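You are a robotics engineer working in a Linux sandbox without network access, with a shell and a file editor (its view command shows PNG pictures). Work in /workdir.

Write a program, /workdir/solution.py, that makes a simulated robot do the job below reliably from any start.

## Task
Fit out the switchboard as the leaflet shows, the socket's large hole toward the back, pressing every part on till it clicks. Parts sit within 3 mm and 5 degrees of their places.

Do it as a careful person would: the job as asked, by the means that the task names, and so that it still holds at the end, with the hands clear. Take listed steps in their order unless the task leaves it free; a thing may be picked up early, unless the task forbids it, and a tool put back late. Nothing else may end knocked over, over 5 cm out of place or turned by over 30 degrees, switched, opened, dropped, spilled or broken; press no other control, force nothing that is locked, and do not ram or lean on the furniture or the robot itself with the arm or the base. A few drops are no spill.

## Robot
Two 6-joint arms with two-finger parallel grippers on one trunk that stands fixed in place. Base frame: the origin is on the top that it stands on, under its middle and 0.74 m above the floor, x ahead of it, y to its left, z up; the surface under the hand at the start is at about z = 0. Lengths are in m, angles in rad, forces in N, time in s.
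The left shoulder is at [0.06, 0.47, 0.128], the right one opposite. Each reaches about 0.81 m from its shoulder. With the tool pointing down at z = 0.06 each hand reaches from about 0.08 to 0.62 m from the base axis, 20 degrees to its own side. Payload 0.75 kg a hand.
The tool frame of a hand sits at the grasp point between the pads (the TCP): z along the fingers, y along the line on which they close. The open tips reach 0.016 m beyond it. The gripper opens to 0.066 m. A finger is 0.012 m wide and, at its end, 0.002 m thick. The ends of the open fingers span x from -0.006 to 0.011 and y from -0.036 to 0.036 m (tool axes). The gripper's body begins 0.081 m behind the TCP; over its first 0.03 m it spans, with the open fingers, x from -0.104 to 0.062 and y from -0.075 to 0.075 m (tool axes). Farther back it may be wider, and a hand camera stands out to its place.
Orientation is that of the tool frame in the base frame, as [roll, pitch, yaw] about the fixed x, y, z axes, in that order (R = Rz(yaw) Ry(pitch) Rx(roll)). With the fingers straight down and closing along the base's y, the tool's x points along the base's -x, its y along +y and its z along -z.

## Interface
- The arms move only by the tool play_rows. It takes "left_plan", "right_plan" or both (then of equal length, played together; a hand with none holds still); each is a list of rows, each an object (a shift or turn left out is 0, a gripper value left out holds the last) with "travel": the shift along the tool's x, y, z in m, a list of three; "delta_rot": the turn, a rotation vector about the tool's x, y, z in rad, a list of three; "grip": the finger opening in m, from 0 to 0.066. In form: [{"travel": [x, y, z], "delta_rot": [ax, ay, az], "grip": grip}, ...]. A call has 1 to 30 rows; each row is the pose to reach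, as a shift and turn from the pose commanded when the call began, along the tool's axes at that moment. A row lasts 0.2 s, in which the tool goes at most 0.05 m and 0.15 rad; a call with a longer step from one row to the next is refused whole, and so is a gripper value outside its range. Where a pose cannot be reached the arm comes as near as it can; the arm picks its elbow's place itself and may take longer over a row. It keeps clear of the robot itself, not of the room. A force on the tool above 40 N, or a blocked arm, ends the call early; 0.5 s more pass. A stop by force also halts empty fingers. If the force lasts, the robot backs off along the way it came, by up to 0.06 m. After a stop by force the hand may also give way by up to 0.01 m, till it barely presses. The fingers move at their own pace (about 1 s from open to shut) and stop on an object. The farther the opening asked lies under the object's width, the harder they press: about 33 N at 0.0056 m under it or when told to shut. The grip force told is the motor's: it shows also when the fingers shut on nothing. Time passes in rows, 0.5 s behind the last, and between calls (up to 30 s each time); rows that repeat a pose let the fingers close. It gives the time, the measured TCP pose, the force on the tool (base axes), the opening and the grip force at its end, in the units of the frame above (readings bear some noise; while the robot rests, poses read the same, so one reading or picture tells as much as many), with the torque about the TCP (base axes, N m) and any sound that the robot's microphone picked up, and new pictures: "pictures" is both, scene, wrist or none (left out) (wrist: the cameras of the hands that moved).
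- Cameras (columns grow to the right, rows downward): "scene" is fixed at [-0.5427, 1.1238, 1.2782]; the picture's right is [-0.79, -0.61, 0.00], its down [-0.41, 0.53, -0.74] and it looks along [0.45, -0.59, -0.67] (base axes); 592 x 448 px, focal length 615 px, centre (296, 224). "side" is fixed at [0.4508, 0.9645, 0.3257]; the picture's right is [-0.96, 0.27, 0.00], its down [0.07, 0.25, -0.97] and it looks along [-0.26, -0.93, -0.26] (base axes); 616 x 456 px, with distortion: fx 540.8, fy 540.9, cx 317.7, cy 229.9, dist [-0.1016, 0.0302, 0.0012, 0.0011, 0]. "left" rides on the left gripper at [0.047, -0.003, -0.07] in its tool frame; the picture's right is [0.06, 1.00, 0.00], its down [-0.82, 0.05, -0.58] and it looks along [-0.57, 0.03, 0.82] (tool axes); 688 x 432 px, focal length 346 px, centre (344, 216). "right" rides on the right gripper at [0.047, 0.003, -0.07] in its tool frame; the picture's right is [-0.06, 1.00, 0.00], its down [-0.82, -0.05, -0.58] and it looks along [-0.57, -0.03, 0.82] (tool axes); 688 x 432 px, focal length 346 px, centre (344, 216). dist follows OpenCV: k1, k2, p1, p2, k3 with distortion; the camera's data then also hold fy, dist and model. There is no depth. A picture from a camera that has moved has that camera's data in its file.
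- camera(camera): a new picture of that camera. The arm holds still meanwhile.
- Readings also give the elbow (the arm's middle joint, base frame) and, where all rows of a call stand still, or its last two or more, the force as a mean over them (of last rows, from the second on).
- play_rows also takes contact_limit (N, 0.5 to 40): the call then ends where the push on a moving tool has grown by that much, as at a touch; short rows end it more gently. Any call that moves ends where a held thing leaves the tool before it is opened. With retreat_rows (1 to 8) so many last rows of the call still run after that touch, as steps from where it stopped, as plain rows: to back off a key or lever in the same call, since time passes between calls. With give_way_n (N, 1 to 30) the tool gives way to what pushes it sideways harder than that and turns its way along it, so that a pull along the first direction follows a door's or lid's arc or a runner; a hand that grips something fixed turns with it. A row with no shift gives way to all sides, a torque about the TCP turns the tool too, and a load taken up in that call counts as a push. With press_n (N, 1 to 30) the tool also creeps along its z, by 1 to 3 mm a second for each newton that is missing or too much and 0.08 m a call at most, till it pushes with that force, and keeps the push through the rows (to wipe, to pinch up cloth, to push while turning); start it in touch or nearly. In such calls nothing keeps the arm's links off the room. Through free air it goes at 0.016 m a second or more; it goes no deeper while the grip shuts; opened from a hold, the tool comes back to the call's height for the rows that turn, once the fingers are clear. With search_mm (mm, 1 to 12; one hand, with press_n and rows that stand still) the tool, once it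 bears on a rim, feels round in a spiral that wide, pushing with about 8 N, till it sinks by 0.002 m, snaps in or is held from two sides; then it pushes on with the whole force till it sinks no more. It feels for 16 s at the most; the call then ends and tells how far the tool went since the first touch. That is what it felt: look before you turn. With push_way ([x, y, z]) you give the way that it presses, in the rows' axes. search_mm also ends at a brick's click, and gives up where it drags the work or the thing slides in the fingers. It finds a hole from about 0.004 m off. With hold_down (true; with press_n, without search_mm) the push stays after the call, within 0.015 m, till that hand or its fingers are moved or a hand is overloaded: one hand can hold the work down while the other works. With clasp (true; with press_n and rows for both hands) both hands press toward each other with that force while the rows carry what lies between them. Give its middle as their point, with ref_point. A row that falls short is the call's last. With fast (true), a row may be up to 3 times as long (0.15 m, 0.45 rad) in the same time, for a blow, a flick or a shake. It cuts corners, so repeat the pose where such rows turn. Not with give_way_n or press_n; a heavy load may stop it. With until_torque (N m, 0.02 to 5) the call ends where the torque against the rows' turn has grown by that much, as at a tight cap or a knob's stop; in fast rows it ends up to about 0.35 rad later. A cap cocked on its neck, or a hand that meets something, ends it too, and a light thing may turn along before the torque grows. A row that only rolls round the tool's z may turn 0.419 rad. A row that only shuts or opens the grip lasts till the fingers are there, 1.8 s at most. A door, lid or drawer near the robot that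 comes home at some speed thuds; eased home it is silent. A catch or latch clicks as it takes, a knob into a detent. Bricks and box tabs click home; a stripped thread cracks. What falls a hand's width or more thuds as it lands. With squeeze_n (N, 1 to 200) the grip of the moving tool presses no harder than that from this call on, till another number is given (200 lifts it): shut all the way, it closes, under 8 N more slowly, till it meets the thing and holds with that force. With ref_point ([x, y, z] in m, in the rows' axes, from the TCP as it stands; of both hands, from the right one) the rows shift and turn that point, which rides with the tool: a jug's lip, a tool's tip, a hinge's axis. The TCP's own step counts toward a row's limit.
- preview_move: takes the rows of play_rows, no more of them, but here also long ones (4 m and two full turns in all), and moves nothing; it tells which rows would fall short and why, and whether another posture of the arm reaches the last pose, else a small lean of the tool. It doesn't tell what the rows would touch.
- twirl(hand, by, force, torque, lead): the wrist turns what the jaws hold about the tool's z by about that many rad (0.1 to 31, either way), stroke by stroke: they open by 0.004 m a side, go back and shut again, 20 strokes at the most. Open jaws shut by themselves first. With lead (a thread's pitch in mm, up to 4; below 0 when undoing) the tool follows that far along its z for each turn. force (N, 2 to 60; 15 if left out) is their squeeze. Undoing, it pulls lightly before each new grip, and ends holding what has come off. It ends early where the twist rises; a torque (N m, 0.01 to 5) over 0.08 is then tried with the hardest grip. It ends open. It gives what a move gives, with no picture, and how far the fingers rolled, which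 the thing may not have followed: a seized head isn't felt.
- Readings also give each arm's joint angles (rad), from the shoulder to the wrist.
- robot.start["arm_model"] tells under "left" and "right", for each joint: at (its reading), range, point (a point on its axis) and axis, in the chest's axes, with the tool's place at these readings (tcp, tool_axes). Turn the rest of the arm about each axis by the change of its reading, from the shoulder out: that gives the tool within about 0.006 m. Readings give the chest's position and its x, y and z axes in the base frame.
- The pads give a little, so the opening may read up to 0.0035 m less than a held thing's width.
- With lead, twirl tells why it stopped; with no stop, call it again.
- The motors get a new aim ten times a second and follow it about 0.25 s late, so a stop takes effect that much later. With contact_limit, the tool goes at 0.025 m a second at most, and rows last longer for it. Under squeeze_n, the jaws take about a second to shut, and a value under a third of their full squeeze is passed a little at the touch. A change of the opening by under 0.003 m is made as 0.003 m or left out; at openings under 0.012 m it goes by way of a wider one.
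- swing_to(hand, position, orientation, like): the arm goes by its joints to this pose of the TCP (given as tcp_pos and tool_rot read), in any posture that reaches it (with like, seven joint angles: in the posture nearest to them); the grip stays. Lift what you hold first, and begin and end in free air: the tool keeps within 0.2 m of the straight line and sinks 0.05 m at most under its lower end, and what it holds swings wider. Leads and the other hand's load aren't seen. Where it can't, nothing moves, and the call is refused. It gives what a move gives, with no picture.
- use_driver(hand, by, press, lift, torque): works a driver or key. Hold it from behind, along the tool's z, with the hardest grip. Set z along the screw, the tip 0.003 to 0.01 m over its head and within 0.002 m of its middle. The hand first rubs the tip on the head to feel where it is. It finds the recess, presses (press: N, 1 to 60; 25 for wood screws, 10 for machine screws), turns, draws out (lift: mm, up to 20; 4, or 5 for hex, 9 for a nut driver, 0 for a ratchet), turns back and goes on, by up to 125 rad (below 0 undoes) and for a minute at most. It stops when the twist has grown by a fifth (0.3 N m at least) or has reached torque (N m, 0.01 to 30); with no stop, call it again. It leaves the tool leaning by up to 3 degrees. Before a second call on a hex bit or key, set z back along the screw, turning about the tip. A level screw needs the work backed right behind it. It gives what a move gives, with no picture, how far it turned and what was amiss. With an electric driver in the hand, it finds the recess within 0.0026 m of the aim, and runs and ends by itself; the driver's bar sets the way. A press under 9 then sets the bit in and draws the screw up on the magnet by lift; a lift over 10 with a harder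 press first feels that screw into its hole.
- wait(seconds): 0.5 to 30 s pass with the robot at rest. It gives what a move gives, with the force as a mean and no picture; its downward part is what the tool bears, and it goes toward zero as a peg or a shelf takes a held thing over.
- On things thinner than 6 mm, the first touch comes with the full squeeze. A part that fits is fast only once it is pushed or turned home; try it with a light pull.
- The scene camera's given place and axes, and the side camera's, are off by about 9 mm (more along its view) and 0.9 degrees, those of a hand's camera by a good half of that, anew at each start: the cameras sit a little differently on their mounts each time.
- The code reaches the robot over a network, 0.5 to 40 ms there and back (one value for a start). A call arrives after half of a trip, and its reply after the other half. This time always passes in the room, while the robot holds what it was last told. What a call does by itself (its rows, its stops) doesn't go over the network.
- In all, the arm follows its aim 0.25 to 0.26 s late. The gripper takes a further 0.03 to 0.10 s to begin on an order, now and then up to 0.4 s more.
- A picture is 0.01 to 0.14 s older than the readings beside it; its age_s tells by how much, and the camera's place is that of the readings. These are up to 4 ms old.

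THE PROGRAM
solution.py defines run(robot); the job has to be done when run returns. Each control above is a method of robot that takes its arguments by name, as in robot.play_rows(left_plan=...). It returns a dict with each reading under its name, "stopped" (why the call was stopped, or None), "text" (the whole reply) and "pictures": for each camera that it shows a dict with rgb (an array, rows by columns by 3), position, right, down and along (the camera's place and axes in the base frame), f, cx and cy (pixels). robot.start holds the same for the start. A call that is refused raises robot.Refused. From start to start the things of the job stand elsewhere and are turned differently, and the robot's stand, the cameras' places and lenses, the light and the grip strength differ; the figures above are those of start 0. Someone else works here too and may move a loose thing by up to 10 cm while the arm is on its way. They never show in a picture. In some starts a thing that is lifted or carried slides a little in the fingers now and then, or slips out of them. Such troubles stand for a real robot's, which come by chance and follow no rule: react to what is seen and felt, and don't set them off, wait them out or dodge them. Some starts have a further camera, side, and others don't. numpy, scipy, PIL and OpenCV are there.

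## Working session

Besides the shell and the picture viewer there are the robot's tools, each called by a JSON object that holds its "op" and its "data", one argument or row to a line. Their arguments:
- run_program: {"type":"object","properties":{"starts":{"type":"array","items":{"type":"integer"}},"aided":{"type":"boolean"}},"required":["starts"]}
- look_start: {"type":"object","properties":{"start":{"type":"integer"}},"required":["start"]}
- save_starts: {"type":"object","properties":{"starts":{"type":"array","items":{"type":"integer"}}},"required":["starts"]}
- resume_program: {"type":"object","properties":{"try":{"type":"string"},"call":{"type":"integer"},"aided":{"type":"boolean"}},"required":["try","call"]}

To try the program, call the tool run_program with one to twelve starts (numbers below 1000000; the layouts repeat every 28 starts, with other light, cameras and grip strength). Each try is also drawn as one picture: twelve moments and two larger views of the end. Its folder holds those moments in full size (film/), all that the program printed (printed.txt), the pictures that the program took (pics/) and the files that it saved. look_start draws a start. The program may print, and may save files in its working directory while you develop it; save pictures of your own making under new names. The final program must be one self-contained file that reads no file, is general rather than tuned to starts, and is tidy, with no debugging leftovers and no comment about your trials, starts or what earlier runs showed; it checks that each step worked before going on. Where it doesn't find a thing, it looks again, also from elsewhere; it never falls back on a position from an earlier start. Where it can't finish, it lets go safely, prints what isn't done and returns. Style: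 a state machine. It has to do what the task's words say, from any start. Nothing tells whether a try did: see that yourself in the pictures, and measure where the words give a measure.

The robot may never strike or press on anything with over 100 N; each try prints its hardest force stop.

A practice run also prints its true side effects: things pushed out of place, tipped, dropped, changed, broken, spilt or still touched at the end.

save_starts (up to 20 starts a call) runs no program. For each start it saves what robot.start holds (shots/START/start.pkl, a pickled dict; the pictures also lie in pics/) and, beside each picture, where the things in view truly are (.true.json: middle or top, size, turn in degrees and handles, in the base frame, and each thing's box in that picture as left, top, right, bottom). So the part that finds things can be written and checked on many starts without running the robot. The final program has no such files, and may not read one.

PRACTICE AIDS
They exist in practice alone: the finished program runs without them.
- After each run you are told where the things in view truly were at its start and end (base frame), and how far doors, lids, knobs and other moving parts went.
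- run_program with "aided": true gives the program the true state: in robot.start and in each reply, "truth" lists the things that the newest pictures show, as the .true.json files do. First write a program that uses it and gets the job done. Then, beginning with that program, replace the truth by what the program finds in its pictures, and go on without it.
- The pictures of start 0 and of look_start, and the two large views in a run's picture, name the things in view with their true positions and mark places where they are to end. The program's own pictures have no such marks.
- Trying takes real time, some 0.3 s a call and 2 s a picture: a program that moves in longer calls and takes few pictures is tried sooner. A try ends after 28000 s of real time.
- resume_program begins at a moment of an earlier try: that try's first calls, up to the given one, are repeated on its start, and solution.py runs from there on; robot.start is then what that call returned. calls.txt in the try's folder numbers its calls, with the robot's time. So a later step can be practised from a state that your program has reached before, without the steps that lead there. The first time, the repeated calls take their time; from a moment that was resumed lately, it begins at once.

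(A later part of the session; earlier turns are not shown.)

```bash
cd /workdir/dev; cat src/80_job.py
```

```text
# ---------------------------------------------------------------- the job

class State(Enum):
    CALIBRATE = auto()   # learn the hand cameras' mounts and the joints' errors; find the box
    SURVEY = auto()      # find the leaflet and the loose parts
    SEARCH = auto()      # look for one that has been moved or has fallen
    SEARCH_BOX = auto()  # and on the box, if it may have fallen there
    CHOOSE = auto()      # take up the leaflet's next step, with a part for it
    INSPECT = auto()     # look at that part from near by
    PLAN = auto()        # choose the hand and the grip
    PICK = auto()        # grip it and lift it
    CARRY = auto()       # see how it sits in the fingers and decide where it goes
    SET_DOWN = auto()    # put it on the table for a better grip
    ALIGN = auto()       # hold it over its seat and see where the box is
    INSERT = auto()      # lower it till it has entered
    PRESS = auto()       # push till it clicks, and let go
    TAMP = auto()        # if it is in but hasn't clicked: push on it with the fingertips
    VERIFY = auto()      # see that it sits
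    RECOVER = auto()     # after trouble: put down what is held and get clear
    FINISH = auto()      # take the hands away and report


# Heights of a part over its seat: where it meets what takes it, where it seems to have entered, where it surely has.
ENTRY = {'knob': (8.4, 5.5, 3), 'carrier': (8, 7.2, 6.5), 'frame': (10, 6.8, 3)}
MODULE_ENTRY = (15, 12, 6.5)
BESIDE_ANOTHER = (1, 2, 3, 4, 6, 7, 8, 9)   # the steps whose module has a neighbour on its left
LOOK_ALIKES = ({'switch', 'bell'}, {'base', 'neon'})   # when they lie with the face turned away
MAX_PUSH = 31         # N
MAX_SETBACKS = 24     # for one step


class Fitter:
    """The state machine: each state is a method that gives the next state, or raises Trouble."""

    def __init__(self, robot):
        self.robot = robot
        self.arms = [Arm(robot, name) for name in ('left', 'right')]
        self.bench = Bench([arm.shoulder for arm in self.arms])
        self.random = np.random.default_rng(0)
        self.arm = self.arms[0]     # the one at work
        self.calibrated = False
        self.step = 0
        self.setbacks = self.surveys = self.pecks = self.tamps = 0
        self.shunned = []           # grips that have failed
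        self.part = self.planner = self.grasp = self.goal = None
        self.trail = None           # where a part was last before it went missing
        self.hold = None            # the held part's pose in the tool frame
        self.width = 0.0            # and the opening at which the fingers stopped on it
        self.may_seat = True        # out of the present grip
        self.aside = None           # how far the next try at the seat aims off its middle
        self.tamping = None         # the tool's pose with the fingertips on the seated part

    def run(self, state=State.CALIBRATE):
        while state:
            checkpoint(self, state)  # dev
            try:
                state = getattr(self, state.name.lower())()
            except (Trouble, self.robot.Refused) as trouble:
                print(f'step {self.step + 1}: {trouble}')
                log('TROUBLE', trouble)  # dev
                self.setbacks += 1
                if self.part and state in (State.INSPECT, State.PLAN, State.PICK):
                    self.part.failures += 1
                state = State.RECOVER
            if state and self.setbacks > MAX_SETBACKS:
                state = State.FINISH

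    # ------------------------------------------------------------ moving about

    def body(self):
        """The points of the hand at work and of what it holds."""
        points = hand_points(round(self.arm.opening))
        if self.hold is None:
            return points
        corners = SHAPES[self.part.kind].corners
        load = carry(self.hold, lattice(corners.min(0), corners.max(0), 20))
        return np.vstack([points, np.c_[load, np.full(len(load), 4)]])

    def travel(self, goal, grip=None):
        """Takes the hand to a pose, drawing it in and up on the way as far as needed to keep clear."""
        arm, obstacles, points = self.arm, self.bench.obstacles(), self.body()
        start, end = arm.q, arm.joints(goal)
        wanted = min(20, *(obstacles.clearance(arm.tool_at(q), points) - 2 for q in (start, end)))
        best, least = None, min(0, wanted) - 1e-3
        for first, second in sorted(itertools.product((0, 0.2, 0.5, 1), repeat=2), key=sum):
            stops = [start, arm.drawn_in(start, first), arm.drawn_in(end, second), end]
            path = [q for a, b in zip(stops, stops[1:]) if (a != b).any() for q in arm.route(a, b)] or [end]
            if min(map(arm.room, path)) > min(0, arm.room(start), arm.room(end)) - 0.03:
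                clear = min(obstacles.clearance(arm.tool_at(q), points) for q in path)
                if clear > least:
                    best, least = path, clear
                if clear >= wanted:
                    break
        if best is None:
            raise Trouble(f'the {arm.name} hand finds no clear way')
        arm.follow(best, grip)

    def park(self):
        arm = self.arm
        self.travel(pose(arm.shoulder + (280, -40 * arm.side, 110), down(0)), None if self.hold is not None else WIDE)

    def use(self, arm):
        if arm is not self.arm:
            self.park()
            self.arm = arm
        arm.reset_aim()

    def look_at(self, point, distance, yaw, pitch=10 * DEG):
        """A view of a point; after setbacks, from a little elsewhere each time."""
        arm, obstacles, points = self.arm, self.bench.obstacles(), self.body()
        change = self.random.normal(size=2) * np.clip(self.setbacks - 2, 0, 3) * (8 * DEG, 3 * DEG)
        for T in arm.viewpoints(point, distance, yaw + change[0], pitch + change[1]):
            if obstacles.clearance(T, points) > 12:
                self.travel(T, None if self.hold is not None else WIDE)
                return self.view()
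        raise Trouble(f'the {arm.name} camera cannot be brought there')

    def view(self):
        view = self.arm.view()
        if self.hold is None and self.calibrated:
            self.bench.map_ground(view)
        return view

    def nearest_arm(self, point):
        return min(self.arms, key=lambda arm: apart(arm.shoulder, point))

    # ------------------------------------------------------------ getting to know the scene

    def calibrate(self):
        bench, sightings = self.bench, []
        for arm in self.arms:
            self.arm = arm
            arm.reset_aim()
            self.park()
            pictures = [arm.picture()]
            self.travel(pose((260, 250 * arm.side, 240), down(-20 * DEG * arm.side, 15 * DEG)))
            pictures.append(arm.picture())
            arm.cast = colour_cast(pictures)
            arm.mount, met = find_mount(pictures, [arm.opening], arm.mount, arm.cast)
            log('   mount', arm.mount[:3, 3], met)  # dev
            self.park()
        for number, arm in enumerate(self.arms):
            self.use(arm)
            for distance, yaw, pitch in ((280, 0, 10), (260, 60, 20), (220, 30, 35), (200, 0, 0), (180, -90, 0), (200, -150, 10)):
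                box = find_box(self.look_at(bench.box[:3, 3], distance, yaw * DEG * arm.side, pitch * DEG),
                               bench.level_box, bench.board)
                if box is not None:
                    bench.box = box
                    sightings.append((number, arm.q, inv(arm.tool) @ box))
                log('   box', None if box is None else box[:3, 3])  # dev
            if sum(k == number for k, _, _ in sightings) < 4:
                raise Trouble(f'the {arm.name} camera does not find the box')
        errors, worst = find_joint_errors([arm.shoulder for arm in self.arms], sightings)
        log('   errors', errors * 1e3, worst)  # dev
        if worst > 3 + self.setbacks:
            raise Trouble('the views of the box do not agree')
        for arm, found in zip(self.arms, errors):
            arm.errors = found
        bench.box = self.arm.tool_at(sightings[-1][1]) @ sightings[-1][2]
        self.calibrated = True
        return State.SURVEY

    def survey(self):
        """Each further survey starts afresh and looks from other places."""
        bench, views = self.bench, []
        for arm in sorted(self.arms, key=lambda arm: arm is not self.arm):
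            self.use(arm)
            for x, y in ((130, 110), (260, 190), (390, 130), (390, 390), (270, 410), (170, 310)):
                shift = self.random.uniform(-1, 1, 3) * (self.surveys > 0)
                point = np.array([x, y * arm.side, 0]) + shift * (35, 35, 0)
                views.append(self.look_at(point, 260, arm.bearing(point) * 0.5 + shift[2] * 50 * DEG, 18 * DEG))
        bench.find_sheet()
        bench.loose = []
        bench.take_stock([bench.masked(view) for view in views])
        log('   loose', *['%s(%d,%d t%d %.2f)' % (p.kind, *p.middle[:2], tilt(p.T) / DEG, p.share) for p in bench.loose])  # dev
        self.surveys += 1
        return State.SEARCH_BOX if bench.lacks(LEAFLET[self.step][0]) else State.CHOOSE

    def search(self):
        """Looks from three sides round the place where a part was last."""
        bench, point = self.bench, self.trail * (1, 1, 0)
        self.trail = None
        self.use(self.nearest_arm(point))
        views = [self.look_at(point, 240, self.arm.bearing(point) + yaw * DEG, 15 * DEG) for yaw in (0, 100, -100)]
        known, kind = bench.loose, LEAFLET[self.step][0]
        bench.take_stock([bench.masked(view) for view in views], point, 170)
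        log('   loose', *['%s(%d,%d t%d %.2f)' % (p.kind, *p.middle[:2], tilt(p.T) / DEG, p.share) for p in bench.loose])  # dev
        found = any(part.kind == kind and not any(same_thing(part, other) for other in known) for part in bench.loose)
        return State.SEARCH_BOX if kind in bench.fallen and not found else State.CHOOSE

    def search_box(self):
        bench, kind, fits = self.bench, LEAFLET[self.step][0], []
        for yaw in (0, 60, -60):
            middle = bench.level_box[:3, 3]
            view = self.look_at(middle, 200, self.arm.bearing(middle) + yaw * DEG)
            if not self.check_box(view):
                view = self.refind_box()
            points = carry(bench.level_box, lattice((-70, -45, 0), (70, 45, 0), 50))
            fits += [(merit, part) for merit, part in find_strays(bench.box_as_ground(view), kind, points)
                     if part.met + part.share > 1.15 and bench.on_box(part.middle) and bench.is_possible(part)]
            log('   strays', *['(%d,%d,%d t%d %.2f %.2f %d)' % (*p.middle, tilt(p.T) / DEG, p.share, p.met, m) for m, p in sorted(fits, key=lambda f: -f[0])[:4]], fits and truth(max(fits, key=lambda f: f[0])[1]))  # dev
        if fits:
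            bench.loose.append(max(fits, key=lambda fit: fit[0])[1])
        return State.CHOOSE

    def may_be_next(self, part):
        kinds = {part.kind, LEAFLET[self.step][0]}
        return len(kinds) == 1 or kinds in LOOK_ALIKES and tilt(part.T) > 45 * DEG

    def choose(self):
        """Of like parts the left one goes to the left seat, so that each hand works on its own side."""
        bench = self.bench
        if not bench.missing:
            return State.FINISH
        self.step = len(bench.done)
        kind = LEAFLET[self.step][0]
        seats = sorted((step for step in range(self.step, len(LEAFLET)) if LEAFLET[step][0] == kind),
                       key=lambda step: tuple(LEAFLET[step][1][:2, 3]))
        parts = [part for part in bench.loose if part.kind == kind and part.failures < 4]
        if parts:
            best = sorted(parts, key=lambda part: -part.share - part.met)[:len(seats)]
            own = sorted(best, key=lambda part: -part.middle[1])[min(seats.index(self.step), len(best) - 1)]
            self.part = min(parts, key=lambda part: (part.failures // 2, not bench.on_box(part.middle), part is not own))
            return State.INSPECT
        surplus = [part for part in bench.loose if part.failures < 4
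                   and sum(other.kind == part.kind for other in bench.loose) > bench.missing.count(part.kind)]
        for part in sorted(surplus, key=lambda part: (not self.may_be_next(part), -part.score)):
            if self.may_be_next(part) or not part.met:
                self.part = part
                return State.INSPECT
        print(f'step {self.step + 1}: no {kind} is in sight')
        if self.setbacks >= 4:
            bench.fallen.add(kind)
        self.setbacks += 4
        return State.SURVEY

    def look_closely(self, seen):
        """Gives what a near view shows where this part was seen; None if there is nothing."""
        bench, point = self.bench, seen.middle
        self.use(self.nearest_arm(point))
        view = self.look_at(point, 200 if seen.kind == 'frame' else 160, self.arm.bearing(point))
        bench.loose.remove(seen)
        if bench.on_box(point):
            floor = raised(point[None], BOX_HEIGHT)[0]
            part = examine(bench.box_as_ground(view), floor, ways_to_lie([seen.kind], [seen.kind]), seen.kind, bench.is_possible)
        else:
            ways = [way for way in bench.ways if (way[0] == 'frame') == (seen.kind == 'frame')]
            part = examine(bench.masked(view), raised(point[None], 3)[0], ways, seen.kind, bench.is_possible)
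        if part is None or part.met < 0.65 - 0.01 * self.setbacks:
            log('   nothing', part and (part.kind, part.met))  # dev
            return None
        part.failures = seen.failures
        log('   close', part.kind, part.middle, 'tilt %.0f share %.2f met %.2f' % (tilt(part.T) / DEG, part.share, part.met), truth(part))  # dev
        view.cover_shape(SHAPES[part.kind], part.T)
        bench.take_stock([bench.masked(view)], part.middle, 100)
        bench.loose = [other for other in bench.loose if not same_thing(part, other)] + [part]
        return part

    def square_up(self, part):
        """The regulator's face is nearly square: which way its body lies shows only from the side."""
        poses, votes = (part.T, spun(part.T, np.pi / 2)), 0
        for yaw in (-45, 45, 0):
            side = np.round((self.arm.bearing(part.middle) + yaw * DEG - heading(part.T)) / (np.pi / 2)) * np.pi / 2
            view = self.look_at(part.middle, 150, heading(part.T) + side + (yaw == 0) * np.pi / 4, -25 * DEG)
            same, other = (max(fit[0] for fit in edge_fits(SHAPES[part.kind], T, [view], (2, 2, 2, 0.3, 0.3, 2), 8))
                           for T in poses)
            votes += other - same
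            log('   square', '%.3f %.3f' % (same, other), 'view %.0f' % (np.arccos(unit(view.camera[:3, 3] - part.middle)[2]) / DEG), 'heading %.0f' % (heading(part.T) / DEG), truth(part))  # dev
            if abs(votes) > 0.12:
                break
        part.T = poses[int(votes > 0)]

    def inspect(self):
        seen = self.part
        self.part = self.look_closely(seen)
        if self.part is None:
            self.trail = seen.middle if self.may_be_next(seen) and not self.bench.on_box(seen.middle) else None
            raise Trouble(f'the {seen.kind} is not where it was seen')
        if not self.may_be_next(self.part):
            raise Trouble(f'from near by, that is the {self.part.kind}')
        if self.part.kind == 'regulator':
            self.square_up(self.part)
        return State.PLAN

    def plan(self):
        self.planner = Planner(self.bench, self.arms, self.part, self.step, self.shunned)
        arm, self.grasp = self.planner.first_grip()
        self.use(arm)
        return State.PICK

    # ------------------------------------------------------------ handling a part

    def opening_at(self, tool, width):
        """The opening that leaves the fingers the most room between the part and its neighbours."""
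        obstacles = self.bench.obstacles(but=self.part)
        return max((min(width + spare, WIDE) for spare in (14, 11, 8, 6)), key=lambda opening: min(
            obstacles.clearance(moved(tool, Z * 3), hand_points(opening)), (opening - width) / 2, 5,
            *(60 * self.arm.room_at(self.arm.above(tool, height), opening) for height in (0, 25))))

    def pick(self):
        arm, part, grasp, shape = self.arm, self.part, self.grasp, SHAPES[self.part.kind]
        self.shunned.append((arm.name, part.T @ grasp.T))
        tool = part.T @ grasp.T
        cramped = min(arm.room_at(arm.above(tool, height), WIDE) for height in (25, 45)) < 0.08
        if cramped:
            arm.grip(grasp.width + 6)
        self.travel(arm.above(tool, 45), None if cramped else WIDE)
        level = tilt(part.T) < 1.5 * DEG
        T, met = fit_edges(shape, part.T, [self.view()], (3, 3, 2, *[0.5 if level else 3] * 2, 0.1 if part.kind == 'knob' else 3))
        log('   second look', gap(part.T, T) * UNITS, '%.2f' % met)  # dev
        if met < max(0.6 - 0.02 * self.setbacks, 0.4) or not self.bench.is_possible(Sighting(part.kind, T, 0, 0)):
            raise Trouble(f'the {part.kind} does not lie as it seemed to')
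        turned, part.T, tool = np.linalg.norm(gap(part.T, T)[3:]), T, T @ grasp.T
        if turned > 9 * DEG and self.setbacks < 8:
            self.setbacks += 1
            self.shunned.pop()
            return State.PLAN
        opening = self.opening_at(tool, grasp.width)
        arm.go(arm.above(tool, 25), grip=opening)
        arm.go(arm.above(tool, 16), within=2.5, pace=6)
        arm.go(tool, within=1.8, pace=6)
        log('   at grasp', gap(tool, arm.tool) * UNITS, opening)  # dev
        if abs(gap(tool, arm.tool)[2]) > 4:
            raise Trouble(f'the fingers do not get down beside the {part.kind}')
        self.hold = clamped(inv(arm.tool) @ T, grasp)
        arm.grip(0)
        self.width = arm.opening
        log('   width', self.width, grasp.width)  # dev
        if not -5 < arm.opening - grasp.width < 2:
            self.hold = None
            arm.grip(opening)
            raise Trouble(f'the fingers did not close on the {part.kind} as they should')
        self.bench.loose.remove(part)
        arm.rise(50, pace=10)
        self.shunned.pop()
        self.may_seat = True
        return State.CARRY

    def check_grip(self):
        if self.arm.opening < self.width - 5:
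            raise Trouble(f'the {self.part.kind} has left the fingers')

    def check_hold(self, doubt=1.5):
        """Sees again how the part sits in the fingers. Gives the view."""
        self.check_grip()
        view, tool = self.view(), self.arm.tool
        view.screens = [(self.bench.board, self.bench.box)]
        T, met = find_held(view, SHAPES[self.part.kind], tool @ self.hold, tool[:3, :3], doubt)
        view.screens = []
        log('   hold', gap(self.hold, inv(tool) @ T) * UNITS, '%.2f' % met, truth(Sighting(self.part.kind, T, 0, 0)))  # dev
        if met < 0.5 or askew(gap(tool @ self.hold, T), tool[:3, :3]):
            self.may_seat = False
        self.hold = clamped(inv(tool) @ T, self.grasp) if self.may_seat else inv(tool) @ T
        return view

    def carry(self):
        part, view = self.part, self.check_hold(4)
        if self.may_seat and self.hold[2, 2] < -0.8:
            part.kind, turned = recognise(view, part.kind, self.arm.tool @ self.hold)
            self.may_seat = part.kind == LEAFLET[self.step][0] and not turned
            if not self.may_seat: log('   RECOGNISED', part.kind, turned)  # dev
        T = inv(self.hold)
        grasp = Grasp(T, self.grasp.width, 0, seating_cost(part.kind, T))
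        self.goal, is_seat = self.planner.destination(self.arm, grasp, self.may_seat)
        return State.ALIGN if is_seat else State.SET_DOWN

    def set_down(self):
        arm = self.arm
        self.setbacks += 1
        self.travel(moved(self.goal @ inv(self.hold), Z * 45))
        self.check_hold()
        tool = self.goal @ inv(self.hold)
        arm.go(moved(tool, Z * 8))
        arm.go(moved(tool, -Z * 2), pace=3)
        self.check_grip()
        self.part.T, self.part.met, self.part.failures = arm.tool @ self.hold, 0.0, 0
        log('   put down', gap(self.goal, self.part.T) * UNITS, arm.force)  # dev
        self.bench.loose.append(self.part)
        arm.relax()
        self.let_go()
        return State.INSPECT

    def let_go(self):
        arm = self.arm
        self.hold = None
        arm.grip(self.width + 11)
        arm.go(moved(arm.tool, Z * 20), pace=7)
        arm.rise(30)

    # ------------------------------------------------------------ seating it

    @property
    def entry(self):
        return ENTRY.get(self.part.kind, MODULE_ENTRY)

    @property
    def seat(self):
        """The part's seat, turned the way that was chosen."""
        seat = pose(carry(self.bench.box, LEAFLET[self.step][1][:3, 3]), self.bench.level_box[:3, :3])
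        return min((spun(seat, angle) for angle in turns_alike(self.part.kind)),
                   key=lambda T: np.linalg.norm(gap(T, self.goal)[3:]))

    def over_seat(self, height, aside=(0, 0), lean=0.0):
        """The tool's pose with the part that high over its seat; a lean tips it to the right about its foot."""
        axes = self.bench.level_box[:3, :3]
        shift = axes @ (aside[0] + self.entry[0] * lean, aside[1], height)
        return moved(self.seat, shift, axes[:, 1] * lean) @ inv(self.hold)

    @property
    def offset(self):
        """The held part's place, counted from its seat in the box's axes."""
        return gap(self.seat, self.arm.tool @ self.hold)[:3] @ self.bench.level_box[:3, :3]

    def check_box(self, view):
        """Refines the box's pose; tells whether the view shows it about where it was."""
        bench = self.bench
        if self.hold is not None:
            view.cover_shape(SHAPES[self.part.kind], self.arm.tool @ self.hold)
        box, met = fit_edges(bench.board, bench.level_box, [view], (3, 3, 1, 0.4, 0.4, 1.5))
        log('   box', gap(bench.level_box, box) * UNITS, '%.2f' % met)  # dev
        if met > 0.6:
            bench.box = box
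        return met > 0.6

    def refind_box(self):
        """Looks for the box from higher up; gives the view that shows it."""
        bench = self.bench
        self.setbacks += 1
        self.arm.rise(50)
        for distance, yaw in ((260, 0), (300, 60), (300, -60)):
            point = bench.level_box[:3, 3]
            view = self.look_at(point, distance, self.arm.bearing(point) + yaw * DEG)
            if self.hold is not None:
                view.cover_shape(SHAPES[self.part.kind], self.arm.tool @ self.hold)
            box = find_box(view, bench.level_box, bench.board)
            if box is not None:
                bench.box = box
                if self.hold is not None:
                    self.planner = Planner(bench, self.arms, self.part, self.step, self.shunned)
                return view
        raise Trouble('the box is not in sight')

    def sight_seat(self):
        """Looks at the held part and the box; tells whether the seating can go on."""
        if not self.check_box(self.check_hold()):
            self.refind_box()
            return False
        return self.may_seat and np.isfinite(seating_cost(self.part.kind, inv(self.hold), 6 * DEG))

    def align(self):
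        arm = self.arm
        self.travel(self.over_seat(self.entry[0] + 35))
        arm.reset_aim()
        self.pecks = self.tamps = 0
        self.aside = 0.6 * unit((arm.shoulder - self.seat[:3, 3]) @ self.bench.level_box[:3, :2])   # it drifts outward
        arm.clicked = False
        return State.INSERT if self.sight_seat() else State.CARRY

    def insert(self):
        """One try. The joints stick, so that no two end alike; each aims away from where the last one missed."""
        arm, (meets, entered, _) = self.arm, self.entry
        lean = 1.5 * DEG * (self.step in BESIDE_ANOTHER)
        self.pecks += 1
        if self.pecks > 9:
            raise Trouble(f'the {self.part.kind} does not enter')
        for approach in range(3):
            arm.go(self.over_seat(meets + 14, self.aside, lean), pace=8)
            if not approach and not self.sight_seat():
                arm.rise(20)
                return State.CARRY
            arm.go(self.over_seat(meets + 9, self.aside, lean), pace=3)
            arm.go(self.over_seat(meets + 4, self.aside, lean), pace=3)
            log('   near', self.offset[:2] - self.aside - (meets * lean, 0))  # dev
            if apart(self.offset - X * meets * lean, self.aside) < 1.1:
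                break
        before = gap(self.seat, arm.tool @ self.hold) * UNITS  # dev
        arm.go(self.over_seat(meets - 5, self.aside, lean), pace=2)
        log('   peck', self.aside, self.offset, 'from', before, arm.force)  # dev
        if arm.clicked or self.offset[2] < entered and (not lean or self.edge_past()):
            return State.PRESS
        miss = self.offset - X * meets * lean
        self.aside = np.clip(self.aside - np.clip(0.35 * miss[:2], -0.5, 0.5) + self.random.normal(size=2) * 0.15, -2, 2)
        arm.go(moved(arm.tool, Z * 8), pace=4)
        return State.INSERT

    def edge_past(self):
        """The faceplates lie so close that one has to lean away from its neighbour to get down beside it;
        but leaning too far, it jams in its pocket."""
        arm = self.arm
        for again, (aside, lean) in enumerate(((0.3, 1.5), (0.9, 3), (-0.4, 0), (1.5, 4.5), (0, -1))):
            if again:
                arm.go(self.over_seat(12, (aside, 0), lean * DEG), pace=3)
            arm.go(self.over_seat(3.5, (aside, 0), lean * DEG), pace=2)
            log('   edge', again, self.offset, arm.force)  # dev
            if self.offset[2] < 7:
                arm.go(self.over_seat(3), pace=2)
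                return True
        return False

    def push_home(self, home):
        """Pushes the tool down toward a pose, harder whenever it doesn't get on, till the part clicks.
        A part that stays high is not forced."""
        arm, force = self.arm, 0
        while not arm.clicked and force < MAX_PUSH and arm.force[2] < MAX_PUSH:
            height = arm.tool[2, 3] - home[2, 3]
            if force > 8 and height > self.entry[2]:
                break
            arm.bear_down(pose((*arm.tool[:2, 3], home[2, 3] + max(height - 4, 0)), home[:3, :3]), force)
            log('   push', force, gap(home, arm.tool) * UNITS, arm.force)  # dev
            if arm.tool[2, 3] - home[2, 3] > height - 1.5:
                force += 4
        arm.relax()

    def press(self):
        arm = self.arm
        with suppress(Trouble):   # a stop by force: the look that follows tells what to do
            self.push_home(self.over_seat(0))
        if not arm.clicked:
            self.check_box(self.check_hold())
            log('   unclicked', gap(self.seat, arm.tool @ self.hold) * UNITS)  # dev
            if self.offset[2] > self.entry[2] or tilt(arm.tool @ self.hold) > 8 * DEG:
                arm.go(moved(arm.tool, Z * 12), pace=3)
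                return State.INSERT
        top = face_piece(self.part.kind)[1][2]
        self.tamping = moved(self.over_seat(0), Z * (top - carry(inv(self.hold), Z * TIP)[2]))
        self.let_go()
        return State.VERIFY if arm.clicked else State.TAMP

    def tamp(self):
        arm = self.arm
        self.tamps += 1
        arm.go(moved(self.tamping, Z * 18), grip=self.width - 5)
        arm.go(moved(self.tamping, Z * 10), within=1.5, pace=3)
        arm.go(moved(self.tamping, Z * 2), pace=2)
        self.push_home(self.tamping)
        arm.rise(50)
        return State.VERIFY

    def verify(self):
        bench, kind = self.bench, self.part.kind
        self.arm.grip(WIDE)
        view, others = self.view(), bench.board
        bench.done.append(self.step)
        if not self.check_box(view):
            view = self.refind_box()
        view.screens = [(others, bench.box)]
        T, met = fit_edges(SHAPES[kind], self.seat, [view], (1, 1, 3, 1, 1, 1))
        log('   seated', gap(self.seat, T) * UNITS, '%.2f' % met, truth(Sighting(kind, self.seat, 0, 0)))  # dev
        if met < 0.4 or not self.arm.clicked and self.tamps < 3:
            bench.done.pop()
            if met < 0.4:
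                self.trail = self.seat[:3, 3]
                bench.fallen.add(kind)
                raise Trouble(f'the {kind} is not in its seat')
            return State.TAMP
        if not self.arm.clicked:
            print(f'step {self.step + 1}: the {kind} is in its seat, but was not heard to click')
        self.part, self.setbacks, self.shunned = None, 0, []
        return State.CHOOSE

    # ------------------------------------------------------------ trouble, and the end

    def recover(self):
        arm, place = self.arm, self.arm.tool[:3, 3]
        arm.rise(50, pace=8)
        arm.reset_aim()
        if not self.calibrated:
            return State.CALIBRATE
        if self.hold is not None:
            if arm.opening > self.width - 5:
                self.may_seat = False
                return State.CARRY
            self.hold, self.trail = None, place
            self.bench.fallen.add(self.part.kind)
            log('   LOST at', place)  # dev
        return State.CHOOSE if self.trail is None else State.SEARCH

    def put_away(self):
        if self.hold is not None and self.arm.opening > self.width - 5:
            self.may_seat = False
            self.carry()
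            self.set_down()

    def finish(self):
        for action in (lambda: self.arm.rise(50), self.arm.reset_aim, self.put_away, self.park):
            try:
                action()
            except (Trouble, self.robot.Refused) as trouble:
                print(f'at the end: {trouble}')
        missing = self.bench.missing
        print('not done: ' + ', '.join(missing) if missing else 'the switchboard is fitted out')


def run(robot):
    Fitter(robot).run()
```

```bash
cd /workdir/dev; cat src/60_bench.py; cat src/35_search.py
```

```text
# ---------------------------------------------------------------- the table and what is on it

CELL = 5
MAP = np.dstack([*np.mgrid[0:621:CELL, -620:621:CELL], np.full((125, 249), 3)])   # points on the table
GROUND_HEIGHTS = (0, 6)   # of the table, and of the boards on it
SHEET = Shape().block(rect(100, 420, 50), 0, 282, 'white')   # the leaflet's stand, from the middle of its foot
SHEET_LEAN = turn(Y * 20 * DEG)
BREADTH = 600             # the hands stay within this of the robot's middle


class Obstacles:
    """Tells how near the hand comes to shapes at their poses, to the table and to the robot's own body."""

    def __init__(self, things, pillars):
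        blocks = [(T @ pose((low + high) / 2), (high - low) / 2) for shape, T in things for low, high in shape.bounds]
        self.poses, self.halves = (np.array(column) for column in zip(*blocks))
        self.spans = (abs(self.poses[:, :3, :3]) * self.halves[:, None]).sum(2)
        self.pillars = pillars

    def distances(self, points):
        """From each point to the nearest thing; beyond 40 mm it is not told exactly."""
        middles = self.poses[:, :3, 3]
        near = ((middles - self.spans < points.max(0) + 40) & (middles + self.spans > points.min(0) - 40)).all(1)
        local = (points - middles[near, None]) @ self.poses[near, :3, :3]
        x, y, z = points.T
        return np.min([(abs(local) - self.halves[near, None]).max(2).min(0, initial=40), BREADTH - abs(y),
                       *(np.maximum(np.hypot(x - a, y - b) - radius, z - top) for a, b, radius, top in self.pillars)], 0)

    def clearance(self, tool, points):
        """The least distance that the points (in the tool frame) keep beyond their margins."""
        world, margins = carry(tool, points[:, :3]), points[:, 3]
        return (np.minimum(self.distances(world), world[:, 2] + 4 - margins / 3) - margins).min()


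class Bench:
    """What is known of the box, the loose parts, the leaflet and the bare ground between them."""

    def __init__(self, shoulders):
        self.shoulders = shoulders
        self.pillars = [(0, 0, 35, 500)] + [(x, y, *size) for x, y, _ in shoulders for size in ((106, 85), (70, 170))]
        self.box = pose((270, 0, BOX_HEIGHT), rot(-Z * np.pi / 2))   # where the search for it begins
        self.sheet = pose((390, 0, 0)) @ SHEET_LEAN                  # kept clear of until it is seen
        self.done = []
        self.loose = []
        self.fallen = set()   # kinds that may lie in any way
        self.ground = np.full((2, *MAP.shape[:2]), np.nan)

    @property
    def board(self):
        return board(tuple(self.done))

    @property
    def level_box(self):
        return pose((*self.box[:2, 3], BOX_HEIGHT), rot(Z * heading(self.box)))

    @property
    def missing(self):
        return [kind for step, (kind, _) in enumerate(LEAFLET) if step not in self.done]

    def lacks(self, kind):
        return sum(part.kind == kind for part in self.loose) < self.missing.count(kind)

    @property
    def ways(self):
        return ways_to_lie(self.missing, self.fallen)

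    def obstacles(self, parts=True, but=None):
        loose = [(SHAPES[part.kind], part.T) for part in self.loose if parts and part is not but]
        return Obstacles([(self.board, self.level_box), (SHEET, self.sheet)] + loose, self.pillars)

    def map_ground(self, view):
        points = MAP.reshape(-1, 3)
        pixels = view.pixels(points)
        seen = view.sees(pixels) & (np.linalg.norm(points - view.camera[:3, 3], axis=1) < 480)
        columns, rows = pixels[seen].round().astype(int).T
        new, known = view.likeness[:2, rows, columns], self.ground.reshape(2, -1)
        known[:, seen] = np.where(np.isnan(known[:, seen]), new, (known[:, seen] + new) / 2)

    def find_sheet(self):
        """Finds the leaflet as the long straight-edged patch that hides the table behind the box."""
        bare, best = np.nan_to_num(self.ground.sum(0) - 0.5).astype(np.float32), 0.1
        around = np.dstack(np.mgrid[-260:261:CELL, -260:261:CELL])
        for yaw in np.arange(-24, 25, 2) * DEG:
            x, y = (around @ rot(Z * yaw)[:2, :2]).transpose(2, 0, 1)
            weights = ((abs(x) < 40) & (abs(y) < 240)) * np.where((x > 0) & (abs(y) < 210), -1, 1)
            scores = cv2.filter2D(bare, -1, (weights / abs(weights).sum()).astype(np.float32),
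                                  borderType=cv2.BORDER_CONSTANT) * (MAP[..., 0] > 330)
            if scores.max() > best:
                best, (x, y, _) = scores.max(), MAP.reshape(-1, 3)[scores.argmax()]
                self.sheet = pose((x, y, 0), rot(Z * yaw)) @ SHEET_LEAN
        log('   sheet', self.sheet[:2, 3], heading(self.sheet) / DEG, best)  # dev

    def masked(self, view):
        """The view with the box, the leaflet and the robot's feet left out."""
        view.cover_shape(self.board, self.level_box)
        view.cover(carry(self.sheet, raised(rect(1, 430), 0, 150)))
        for x, y, foot, column in [(0, 0, 90, 70)] + [(x, y, 196, 123) for x, y, _ in self.shoulders]:
            view.cover(raised(disc(foot, x, y), 0, 10))
            view.cover(raised(disc(column, x, y), 0, 120))
        return view

    def on_box(self, point):
        x, y, z = carry(inv(self.level_box), point)
        return abs(x) < 110 and abs(y) < 88 and z > -15

    def box_as_ground(self, view):
        """The view with the box counted as ground wherever it looks as it should."""
        painted = view.paint(self.board, self.level_box, 0, view.blind.shape[::-1])
        view.ground = np.where(painted, np.take_along_axis(view.likeness, painted[None], 0)[0], view.ground)
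        return view

    def is_possible(self, part):
        """Whether a part can lie like that: on the box it rests on something, and not inside a mounted part."""
        points = carry(part.T, np.vstack([lattice(*piece, 5) for piece in SHAPES[part.kind].bounds]))
        distances = self.obstacles(parts=False).distances(points)
        return not self.on_box(part.middle) or distances.min() < 5 and (distances[points[:, 2] > BOX_HEIGHT] > -3).all()

    def take_stock(self, views, centre=None, radius=np.inf):
        """Brings the list of loose parts up to date, as far as the views show the table round a point."""
        fixed = self.obstacles(parts=False)

        def within(point):
            x, y, _ = carry(inv(self.sheet @ inv(SHEET_LEAN)), point)
            on_table = 20 < point[0] < 540 and abs(point[1]) < 560 and (x < 0 or abs(y) > 235)
            near = centre is None or apart(point, centre) < radius
            return on_table and near and fixed.distances(raised(point[None], 10))[0] > 3

        def gone(part):
            pieces = SHAPES[part.kind].bounds
            for view in views:
                pixels = view.pixels(carry(part.T, np.vstack([lattice(*piece, 8) for piece in pieces])))
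                columns, rows = pixels[view.sees(pixels)].round().astype(int).T
                if len(rows) > 0.6 * len(pixels) and view.ground[rows, columns].mean() > 0.7:
                    return True
            return False

        found = [part for view in views for part in find_parts(view, self.ways, within)]
        self.loose = distinct(found + [part for part in self.loose if not gone(part)])

    def free_places(self, but):
        """Points on flat, bare ground, each with how far that reaches round it; the roomiest first."""
        points = MAP.reshape(-1, 3) * (1, 1, 3)
        clear = (self.obstacles(but=but).distances(points) > 3).reshape(MAP.shape[:2])
        bare = [ndimage.median_filter(np.nan_to_num(ground), 3) > 0.55 for ground in self.ground]
        rooms = np.array([ndimage.distance_transform_edt(np.pad(one & clear, 1))[1:-1, 1:-1] * CELL for one in bare])
        room = rooms.max(0) * (MAP[..., 0] > 90) * (MAP[..., 0] < 390) * (abs(MAP[..., 1]) < 420)
        for x, y, _ in self.shoulders:
            room *= np.hypot(MAP[..., 0] - x, MAP[..., 1] - y) > 240
        places = []
        while room.max() >= 35 and len(places) < 14:
            at = np.unravel_index(room.argmax(), room.shape)
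            places.append((np.array([*MAP[at][:2], GROUND_HEIGHTS[rooms[:, at[0], at[1]].argmax()]]), room[at]))
            room[np.linalg.norm(MAP - MAP[at], axis=2) < 65] = 0
        return places


def nudge(window, shape, T, steps, axes=(X, Y, Z)):
    """Turns a shape about its middle, step by step, as long as it matches the window better."""
    best = window.match(shape, T)
    for step, axis in itertools.product(steps, axes):
        for sign in (1, -1):
            spin = pose(shape.middle) @ turn(axis * step * sign) @ pose(-shape.middle)
            tried = window.match(shape, best[2] @ spin)
            if tried[0] > best[0]:
                best = tried
                break
    return best


def find_box(view, guess, shape):
    """The box's pose in a view, searched for widely round the guess; None if it isn't seen."""
    window = Window(view, guess[:3, 3], 260, 0.4)
    tries = [window.match(shape, moved(guess, Z * rise, Z * yaw * DEG))
             for yaw in range(-40, 41, 5) for rise in (-20, 0, 20)]
    best, best_met = None, 0.55
    for _, _, T in sorted(tries, key=lambda found: -found[0])[:4]:
        T = nudge(window, shape, T, (4 * DEG, 2 * DEG))[2]
        T = fit_edges(shape, T, [view], (20, 20, 20, 5, 5, 5), 16)[0]
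        for pockets in (0, -1, 1):
            found, met = fit_edges(shape, T @ pose(X * pockets * PITCH), [view], (9, 9, 9, 3, 3, 3), 6)
            if met > best_met:
                best, best_met = found, met
        if best_met > 0.75:
            break
    log('   find_box %.2f' % best_met)  # dev
    return best


@dataclass(eq=False)
class Sighting:
    kind: str
    T: np.ndarray
    score: float      # how well its colours fit, in mm2
    share: float      # and as a share of the best possible
    met: float = 0.0  # the share of its edges met in a near view
    failures: int = 0   # tries to pick it up

    @property
    def middle(self):
        return carry(self.T, SHAPES[self.kind].middle)


KEY_COLOURS = {'main': 'red', 'switch': 'white', 'bell': 'white', 'neon': 'black', 'base': 'black', 'regulator': 'grey',
               'socket': 'ivory', 'knob': 'black', 'carrier': 'white', 'frame': 'gold'}


@cache
def rests(kind):
    """A part's axes when it stands upright, and when it lies on a side, on its face, on an end."""
    side, end = np.radians((90, 90) if kind in ('knob', 'carrier', 'frame') else (84, 77))
    return [np.eye(3), rot(Y * side), rot(Y * np.pi), rot(X * end)][:1 if kind == 'frame' else 4]


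def ways_to_lie(kinds, fallen):
    """Each kind with the ways in which it is looked for; one that has fallen may lie in any way."""
    return [(kind, rest) for kind in sorted(set(kinds)) for rest in rests(kind)[:4 if kind in fallen else 2]]


def laid(kind, rest, yaw, point):
    """A part's pose with its middle over a point on the ground."""
    shape, R = SHAPES[kind], rot(Z * yaw * DEG) @ rest
    return pose(point - np.r_[R[:2] @ shape.middle, (shape.corners @ R[2]).min()], R)


def resting_poses(kind, rest, point):
    """The same at all headings that look different."""
    last = 360 if abs(rest[2, 2]) < 0.9 or kind == 'socket' else 1 if kind == 'knob' else 180
    return [laid(kind, rest, yaw, point) for yaw in range(0, last, 6 if kind == 'frame' else 18)]


def explanations(view, point, ways, slide, expected=None):
    """The best ways to explain by its colours what the view shows round a point on the ground."""
    tries, windows = [], {}
    for kind, rest in ways:
        large = kind == 'frame'
        if large not in windows:
            windows[large] = Window(view, point + Z * 12, *((150, 0.6, 3 * slide) if large else (48, 0.8, slide)))
        window = windows[large]
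        if (window.gain(PALETTE.index(KEY_COLOURS[kind])) > 0.3).sum() >= 80 * window.per_mm ** 2:
            matches = (window.match(SHAPES[kind], T) for T in resting_poses(kind, rest, point))
            tries.append((*max(matches, key=lambda match: match[0]), kind))
    found = []
    for rank, (_, _, T, kind) in enumerate(sorted(tries, key=lambda match: -match[0])):
        if rank < 3 or kind == expected:
            steps = np.array((3, 1.5) if kind == 'frame' else (12, 8, 4)) * DEG
            score, share, T = nudge(windows[kind == 'frame'], SHAPES[kind], T, steps)
            found.append(Sighting(kind, T, score, share))
    return sorted(found, key=lambda part: -part.score)


def spots(view, weight, blur, level):
    """The points on the ground under the peaks of a map of the picture, highest first."""
    small = cv2.resize(weight * (view.blind == 0), None, fx=0.5, fy=0.5, interpolation=cv2.INTER_AREA)
    sigma = blur * view.focal / view.camera[2, 3] / 2
    smooth = cv2.GaussianBlur(small, (0, 0), sigma, borderType=cv2.BORDER_CONSTANT)
    rows, columns = np.nonzero((smooth == ndimage.maximum_filter(smooth, int(3 * sigma) + 1)) & (smooth > level))
    order = np.argsort(-smooth[rows, columns])
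    return [view.point_at((2 * columns[k], 2 * rows[k]), 15) - Z * 12 for k in order]


def find_parts(view, ways, within):
    """The loose parts that a view shows at points that pass the test `within`. Each clear find is
    left out of the view, so that its neighbours stand out."""
    found, tried, blind = [], [], view.blind.copy()
    gold = view.likeness[PALETTE.index('gold')]
    for large, weight, blur, level in [(True, gold, 30, 0.06)] + 2 * [(False, (1 - view.ground) * (1 - 0.7 * gold), 7, 0.5)]:
        for point in spots(view, weight, blur, level):
            if not within(point) or not large and any(apart(point, other) < 12 for other in tried):
                continue
            tried += [] if large else [point]
            for part in explanations(view, point, [way for way in ways if (way[0] == 'frame') == large], 30)[:1]:
                if part.share > 0.25 and within(part.middle):
                    found.append(part)
                    if part.share > 0.5 or large and part.share > 0.35:
                        view.cover_shape(SHAPES[part.kind], part.T)
    view.blind = blind
    return distinct(found)


def same_thing(a, b):
    if a.kind == b.kind == 'frame':
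        return (abs(carry(inv(a.T), b.middle)[:2]) < (140, 45)).all()
    return 'frame' not in (a.kind, b.kind) and apart(a.middle, b.middle) < 20


def distinct(sightings):
    """Of several sightings of one thing, the best."""
    kept = []
    for one in sorted(sightings, key=lambda part: -part.score):
        if not any(same_thing(other, one) for other in kept):
            kept.append(one)
    return kept


def spun(T, angle):
    return T @ turn(Z * angle)


def settled(part):
    """The pose that a part has if it lies flat on level ground; None if it is far from any such."""
    for rest, way in itertools.product(rests(part.kind), (1, -1)):
        up = part.T[:3, :3] @ (rest[2] * (way, way, 1))
        if up[2] > np.cos(28 * DEG):
            axes = rot(unit(np.cross(up, Z)) * np.arccos(min(up[2], 1))) @ part.T[:3, :3]
            return pose(part.middle, axes) @ pose(-SHAPES[part.kind].middle)
    return None


def refine(view, part):
    """A part's likely poses, fitted to its edges in a near view, each with its merit."""
    shape = SHAPES[part.kind]
    window = Window(view, part.middle, 110 if part.kind == 'frame' else 40, 1.5, 4)
    for T in (spun(part.T, k * np.pi / 2) for k in range({'socket': 4, 'regulator': 2}.get(part.kind, 1))):
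        fits = [(1.0, fit) for fit in edge_fits(shape, T, [view], (4, 4, 4, 10, 10, 6), 16)]
        flat = settled(Sighting(part.kind, T, 0, 0))
        if flat is not None:
            fits += [(1.15, fit) for fit in edge_fits(shape, flat, [view], (3, 3, 3, 0.3, 0.3, 5))]
        for weight, (_, T, met) in fits:
            score, share, _ = window.match(shape, T)
            if met > 0.45 and share > 0.12:
                yield weight * score * met * explained(shape, T, view) ** 0.7, Sighting(part.kind, T, score, share, met)


def examine(view, point, ways, expected, possible):
    """What a near view shows at a point, judged by both colours and edges; None if nothing fits."""
    fits = [(merit * (1.1 if part.kind == expected else 1), part)
            for rough in explanations(view, point, ways, 16, expected) if rough.share > 0.1
            for merit, part in refine(view, rough) if possible(part)]
    log('   examine', *{p.kind + ' t%.0f' % round(tilt(p.T) / DEG, -1): '%s t%.0f %.0f %.2f;' % (p.kind, tilt(p.T) / DEG, m, p.met) for m, p in sorted(fits, key=lambda f: f[0])[-25:]}.values())  # dev
    return max(fits, key=lambda fit: fit[0], default=(0, None))[1]


def find_strays(view, kind, points):
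    """The likeliest poses, each with its merit, for a part that has fallen near one of these points."""
    ways = ways_to_lie([kind], [kind])
    rough = distinct([part for point in points for part in explanations(view, point, ways, 30)])
    return [fit for part in rough[:4] for fit in refine(view, part)]


def askew(change, axes):
    """Whether a turn is one that parallel pads, closing along the second of these axes, would not allow."""
    return np.linalg.norm(np.cross(change[3:], axes[:, 1])) > 4 * DEG


def find_held(view, shape, T, axes, doubt):
    """A part in the fingers: its pose, and the share of its edges met. It is taken to be within some
    mm (doubt) of T, and square to the pads, unless it clearly isn't."""
    def merit(fit):
        change = gap(T, fit[1])
        stayed = 1 / (1 + (np.linalg.norm(change[:3]) / doubt) ** 4)
        return explained(shape, fit[1], view) * fit[2] * (1 + stayed * (0.15 + 0.2 / (1 + np.linalg.norm(change[3:] / DEG) ** 2)))

    starts = [(moved(T, spin=axes[:, 1] * pitch * DEG), free) for pitch, free in ((0, 0.12), (0, 4), (-12, 4), (12, 4))]
    fits = [fit for start, free in starts for fit in edge_fits(shape, start, [view], (2, 0.4, 1.5, 0.25, free, 0.25), 14, axes)]
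    fits += [fit for fit in edge_fits(shape, T, [view], (3, 2, 3, 8, 8, 8), 20, axes) if askew(gap(T, fit[1]), axes)]
    return max(fits, key=merit)[1:]


def recognise(view, kind, T):
    """Which of the parts of this size the view shows at T, and whether it is turned against T."""
    window = Window(view, carry(T, SHAPES[kind].middle), SHAPES[kind].size.max(), 1.5, 1)
    ways = [(other, quarters) for other in SHAPES if (SHAPES[other].size[:2] == SHAPES[kind].size[:2]).all()
            for quarters in range(4 if other == 'socket' else 1)]
    return max(ways, key=lambda way: window.match(SHAPES[way[0]], spun(T, way[1] * np.pi / 2))[0] + 50 * (way == (kind, 0)))
```

```bash
cd /workdir/dev; cat q43.py q42.py p3.py build.py; cat src/25_parts.py
```

```text
from q42 import *
f=load(sys.argv[1],int(sys.argv[2]));P=f.planner;T=f.part.T
here=P.costs(T);poses,onward,rest=P.stages
print(len(poses),np.isfinite(rest).sum(),[(p.round(),round(r)) for p,r in f.bench.free_places(f.part)])
for k,g in enumerate(P.grasps):
    tool=T@g.T;lean=np.arccos(-tool[2,2])/DEG
    if lean<57 and (np.isfinite(onward[:,k]).any() or lean>40):
        print(k,'w%.0f'%g.width,'pitch %.0f'%(np.arccos(-g.T[2,2])/DEG),'lean %.0f'%lean,'clear %.1f'%P.obstacles.clearance(tool,hand_points(g.width+6)),'room',['%.2f'%a.room_at(tool,g.width+6) for a in f.arms],here[:,k].round(1),onward[:,k].round(1))
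from data import *
def load(run,call):
    d=state(run,call);f=Fitter.__new__(Fitter);vars(f).update(d['f']);f.arms=[]
    for v in d['arms']: a=Arm.__new__(Arm);vars(a).update(v);f.arms.append(a)
    f.arm=f.arms[d['arm']];f.bench=Bench([a.shoulder for a in f.arms]);vars(f.bench).update(d['bench']);f.bench.loose=[Sighting(**v) for v in d['loose']]
    f.part=f.bench.loose[d['index']] if d['index'] is not None else d['part'] and Sighting(**d['part']);f.grasp=d['grasp'] and Grasp(**d['grasp'])
    f.planner=f.part and Planner(f.bench,f.arms,f.part,f.step,f.shunned);return f
if __name__=='__main__':
    f=load(sys.argv[1],int(sys.argv[2]));P=f.planner
    print([(p.kind,p.middle.round(),round(p.share,2),round(p.met,2)) for p in f.bench.loose])
    print('here',P.costs(f.part.T).min(1),'finishing',P.finishing.min(1))
from p1 import *
class A(Arm):
    def __init__(s,name): s.name=name;s.side=1 if name=='left' else -1;s.shoulder=np.array([60,470.*s.side,128]);s.errors=USUAL_ERRORS;s.opening=66
ARMS=[A('left'),A('right')]
def world(l,rng):
    b=Bench([a.shoulder for a in ARMS]);ts=TR[l];t=[t for t in ts if t['name']=='switchboard box'][0]
    b.box=pose(np.array(t['centre'])*1e3+(0,0,19),rot(Z*t['yaw']*DEG));b.sheet=b.box@pose((0,140,-38),rot(Z*np.pi/2))@SHEET_LEAN
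    b.ground[0]=1;b.ground[1]=0;L=carry(inv(b.box),MAP*1.)
    on=(abs(abs(L[...,0])-261)<135)&(abs(L[...,1]-10)<85);b.ground[0][on]=0;b.ground[1][on]=1
    for t in ts:
        if t['name'] in NAMES:
            k,T=tpose(t);b.loose.append(Sighting(k,T,1,1))
            d=b.loose[-1].middle[0]+28-b.sheet[0,3]
            if d>0 and abs(T[1,3])<230: b.sheet[0,3]+=d
    return b
if __name__=='__main__':
  for l in map(int,sys.argv[1:]) if len(sys.argv)>1 else sorted(TR):
    b=world(l,None);out=[];t0=time.time()
    for step,(kind,seat) in enumerate(LEAFLET):
        c=sorted([p for p in b.loose if p.kind==kind],key=lambda p:-p.T[1,3])
        if not c: out.append(kind+':absent');b.done.append(step);continue
        rest=sorted([s for s in range(step,14) if LEAFLET[s][0]==kind],key=lambda s:tuple(LEAFLET[s][1][:2,3]))
        part=c[min(rest.index(step),len(c)-1)];txt=''
        try:
          for n in range(5):
            P=Planner(b,ARMS,part,step,[]);arm,g=P.first_grip();T,seated=P.destination(arm,g)
            rm=min(arm.room_at(T@g.T,g.width+6),arm.room_at(part.T@g.T,g.width+6),arm.room_at(arm.above(part.T@g.T,45),g.width+6))
            cl=lambda T:P.obstacles.clearance(T@g.T,hand_points(g.width+6));ln=lambda T:np.arccos(-(T@g.T)[2,2])/DEG
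            if n or not seated or g.seating>1 or cl(part.T)<2 or rm<.1: txt+=' r%.2f'%rm+'%s%s(%.0f c%.0f>%.0f%s)'%(arm.name[0],'!' if g.cost else '',ln(part.T),cl(part.T),ln(T),'' if seated else ' @%d,%d t%.0f'%(T[0,3],T[1,3],tilt(T)/DEG))
            if seated: break
            part.T=T
        except Trouble as e: txt+=' FAIL '+str(e)[:12]
        if txt: out.append(f'{step}{kind[:4]}'+txt)
        b.loose.remove(part);b.done.append(step)
    print(l,'%.0fs'%(time.time()-t0),' | '.join(out),flush=True)
import sys,glob
s=''.join(open(f).read() for f in sorted(glob.glob('/workdir/dev/src/*.py')))
if len(sys.argv)>1: s=s.replace('def run(robot)','def main(robot)')+open('/workdir/dev/rec.py').read()+''.join(open('/workdir/dev/'+f).read() for f in sys.argv[1:] if f!='dev')
else: s=''.join(l for l in s.splitlines(True) if not l.rstrip().endswith('# dev')).rstrip()+'\n'
compile(s,'solution.py','exec')
open('/workdir/solution.py','w').write(s)
PITCH = 22.5        # from one pocket to the next
ROW = 37.9          # from the middle of the box to the middle of a row
BOX_HEIGHT = 38.0


def module(colour, cells=1):
    """A body for the pocket below z = 0, and a faceplate above it."""
    return (Shape().block(rect(18.5 + PITCH * (cells - 1), 37.3), -15, 2, 'black')
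            .block(rect(22.1 * cells, 45), 0, 10, colour, 0.9))


def frame():
    shape = Shape().walls(rect(165, 58), 0, 9, 'gold', 0.4).walls(rect(135.6, 46.2)[::-1], 0, 9, 'gold')
    for side in (-1, 1):
        shape.block(rect(165, 5.9, 0, side * 26.05), 0, 9, 'gold', edged=False)
        shape.block(rect(14.7, 58, side * 75.15, 0), 0, 9, 'gold', edged=False)
    return shape


def regulator():
    shape = module('grey', 2).block(disc(5.4, corners=12), 8, 19.4, 'gold')
    for dot in disc(36, corners=8):
        shape.mark(disc(2.8, *dot, 6), 10, 'white')
    return shape


SHAPES = {
    'main': module('red').block(rect(16, 34), 8, 12.6, 'red', edged=False),
    'switch': module('white').block(rect(16, 34), 8, 12.6, 'white', edged=False),
    'bell': module('white').block(disc(17.7), 8, 14.2, 'green', 1),
    'neon': module('black').block(rect(14, 26.4), 8, 13, 'orange', 1),
    'base': module('black').mark(rect(11.7, 29.7), 10, 'dark'),
    'regulator': regulator(),
    'socket': (module('ivory', 2).mark(disc(7.3, 0, 11.2, 12), 10, 'black')
               .mark(disc(5.3, 9.3, -10.5, 12), 10, 'black').mark(disc(5.3, -9.3, -10.5, 12), 10, 'black')),
    'knob': Shape().block(disc(28), 0, 14.7, 'black', 0.55).mark(disc(20.5), 15.4, 'chrome'),
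    'carrier': (Shape().block(rect(10.4, 28.4), -7, 2, 'gold').block(rect(16, 34), 0, 14, 'white', 1.6)
                .mark(rect(4, 20), 14.2, 'red')),
    'frame': frame(),
}

# The leaflet's steps: what goes where in the box's frame (x to the right, y to the back, z = 0 on its top).
LEAFLET = [(kind, pose((cells * PITCH, row * ROW, z))) for kind, cells, row, z in (
    ('main', -2.5, 1, 0), ('base', -1.5, 1, 0), ('neon', -0.5, 1, 0), ('switch', 0.5, 1, 0), ('regulator', 2, 1, 0),
    ('socket', -2, -1, 0), ('switch', -0.5, -1, 0), ('switch', 0.5, -1, 0), ('switch', 1.5, -1, 0), ('bell', 2.5, -1, 0),
    ('knob', 2, 1, 11), ('carrier', -1.5, 1, 10), ('frame', 0, 1, 0), ('frame', 0, -1, 0))]


@cache
def board(done):
    """The box with the parts of these steps on it."""
    shape = Shape().block(rect(199.4, 155.5), -BOX_HEIGHT, -21, 'wood', 2.5).block(rect(175, 138.8), -21, 0, 'steel')
    shape.mark(rect(99.8, 11.8), 0.3, 'yellow')
    for step, (kind, seat) in enumerate(LEAFLET):
        if step in done:
            shape.add(SHAPES[kind], seat[:3, 3])
        elif step < 10:
            shape.mark(rect(SHAPES[kind].size[0] - 2.9 + 0.4 * (SHAPES[kind].size[0] > 30), 38.1, *seat[:2, 3]), 0, 'black')
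    return shape
```

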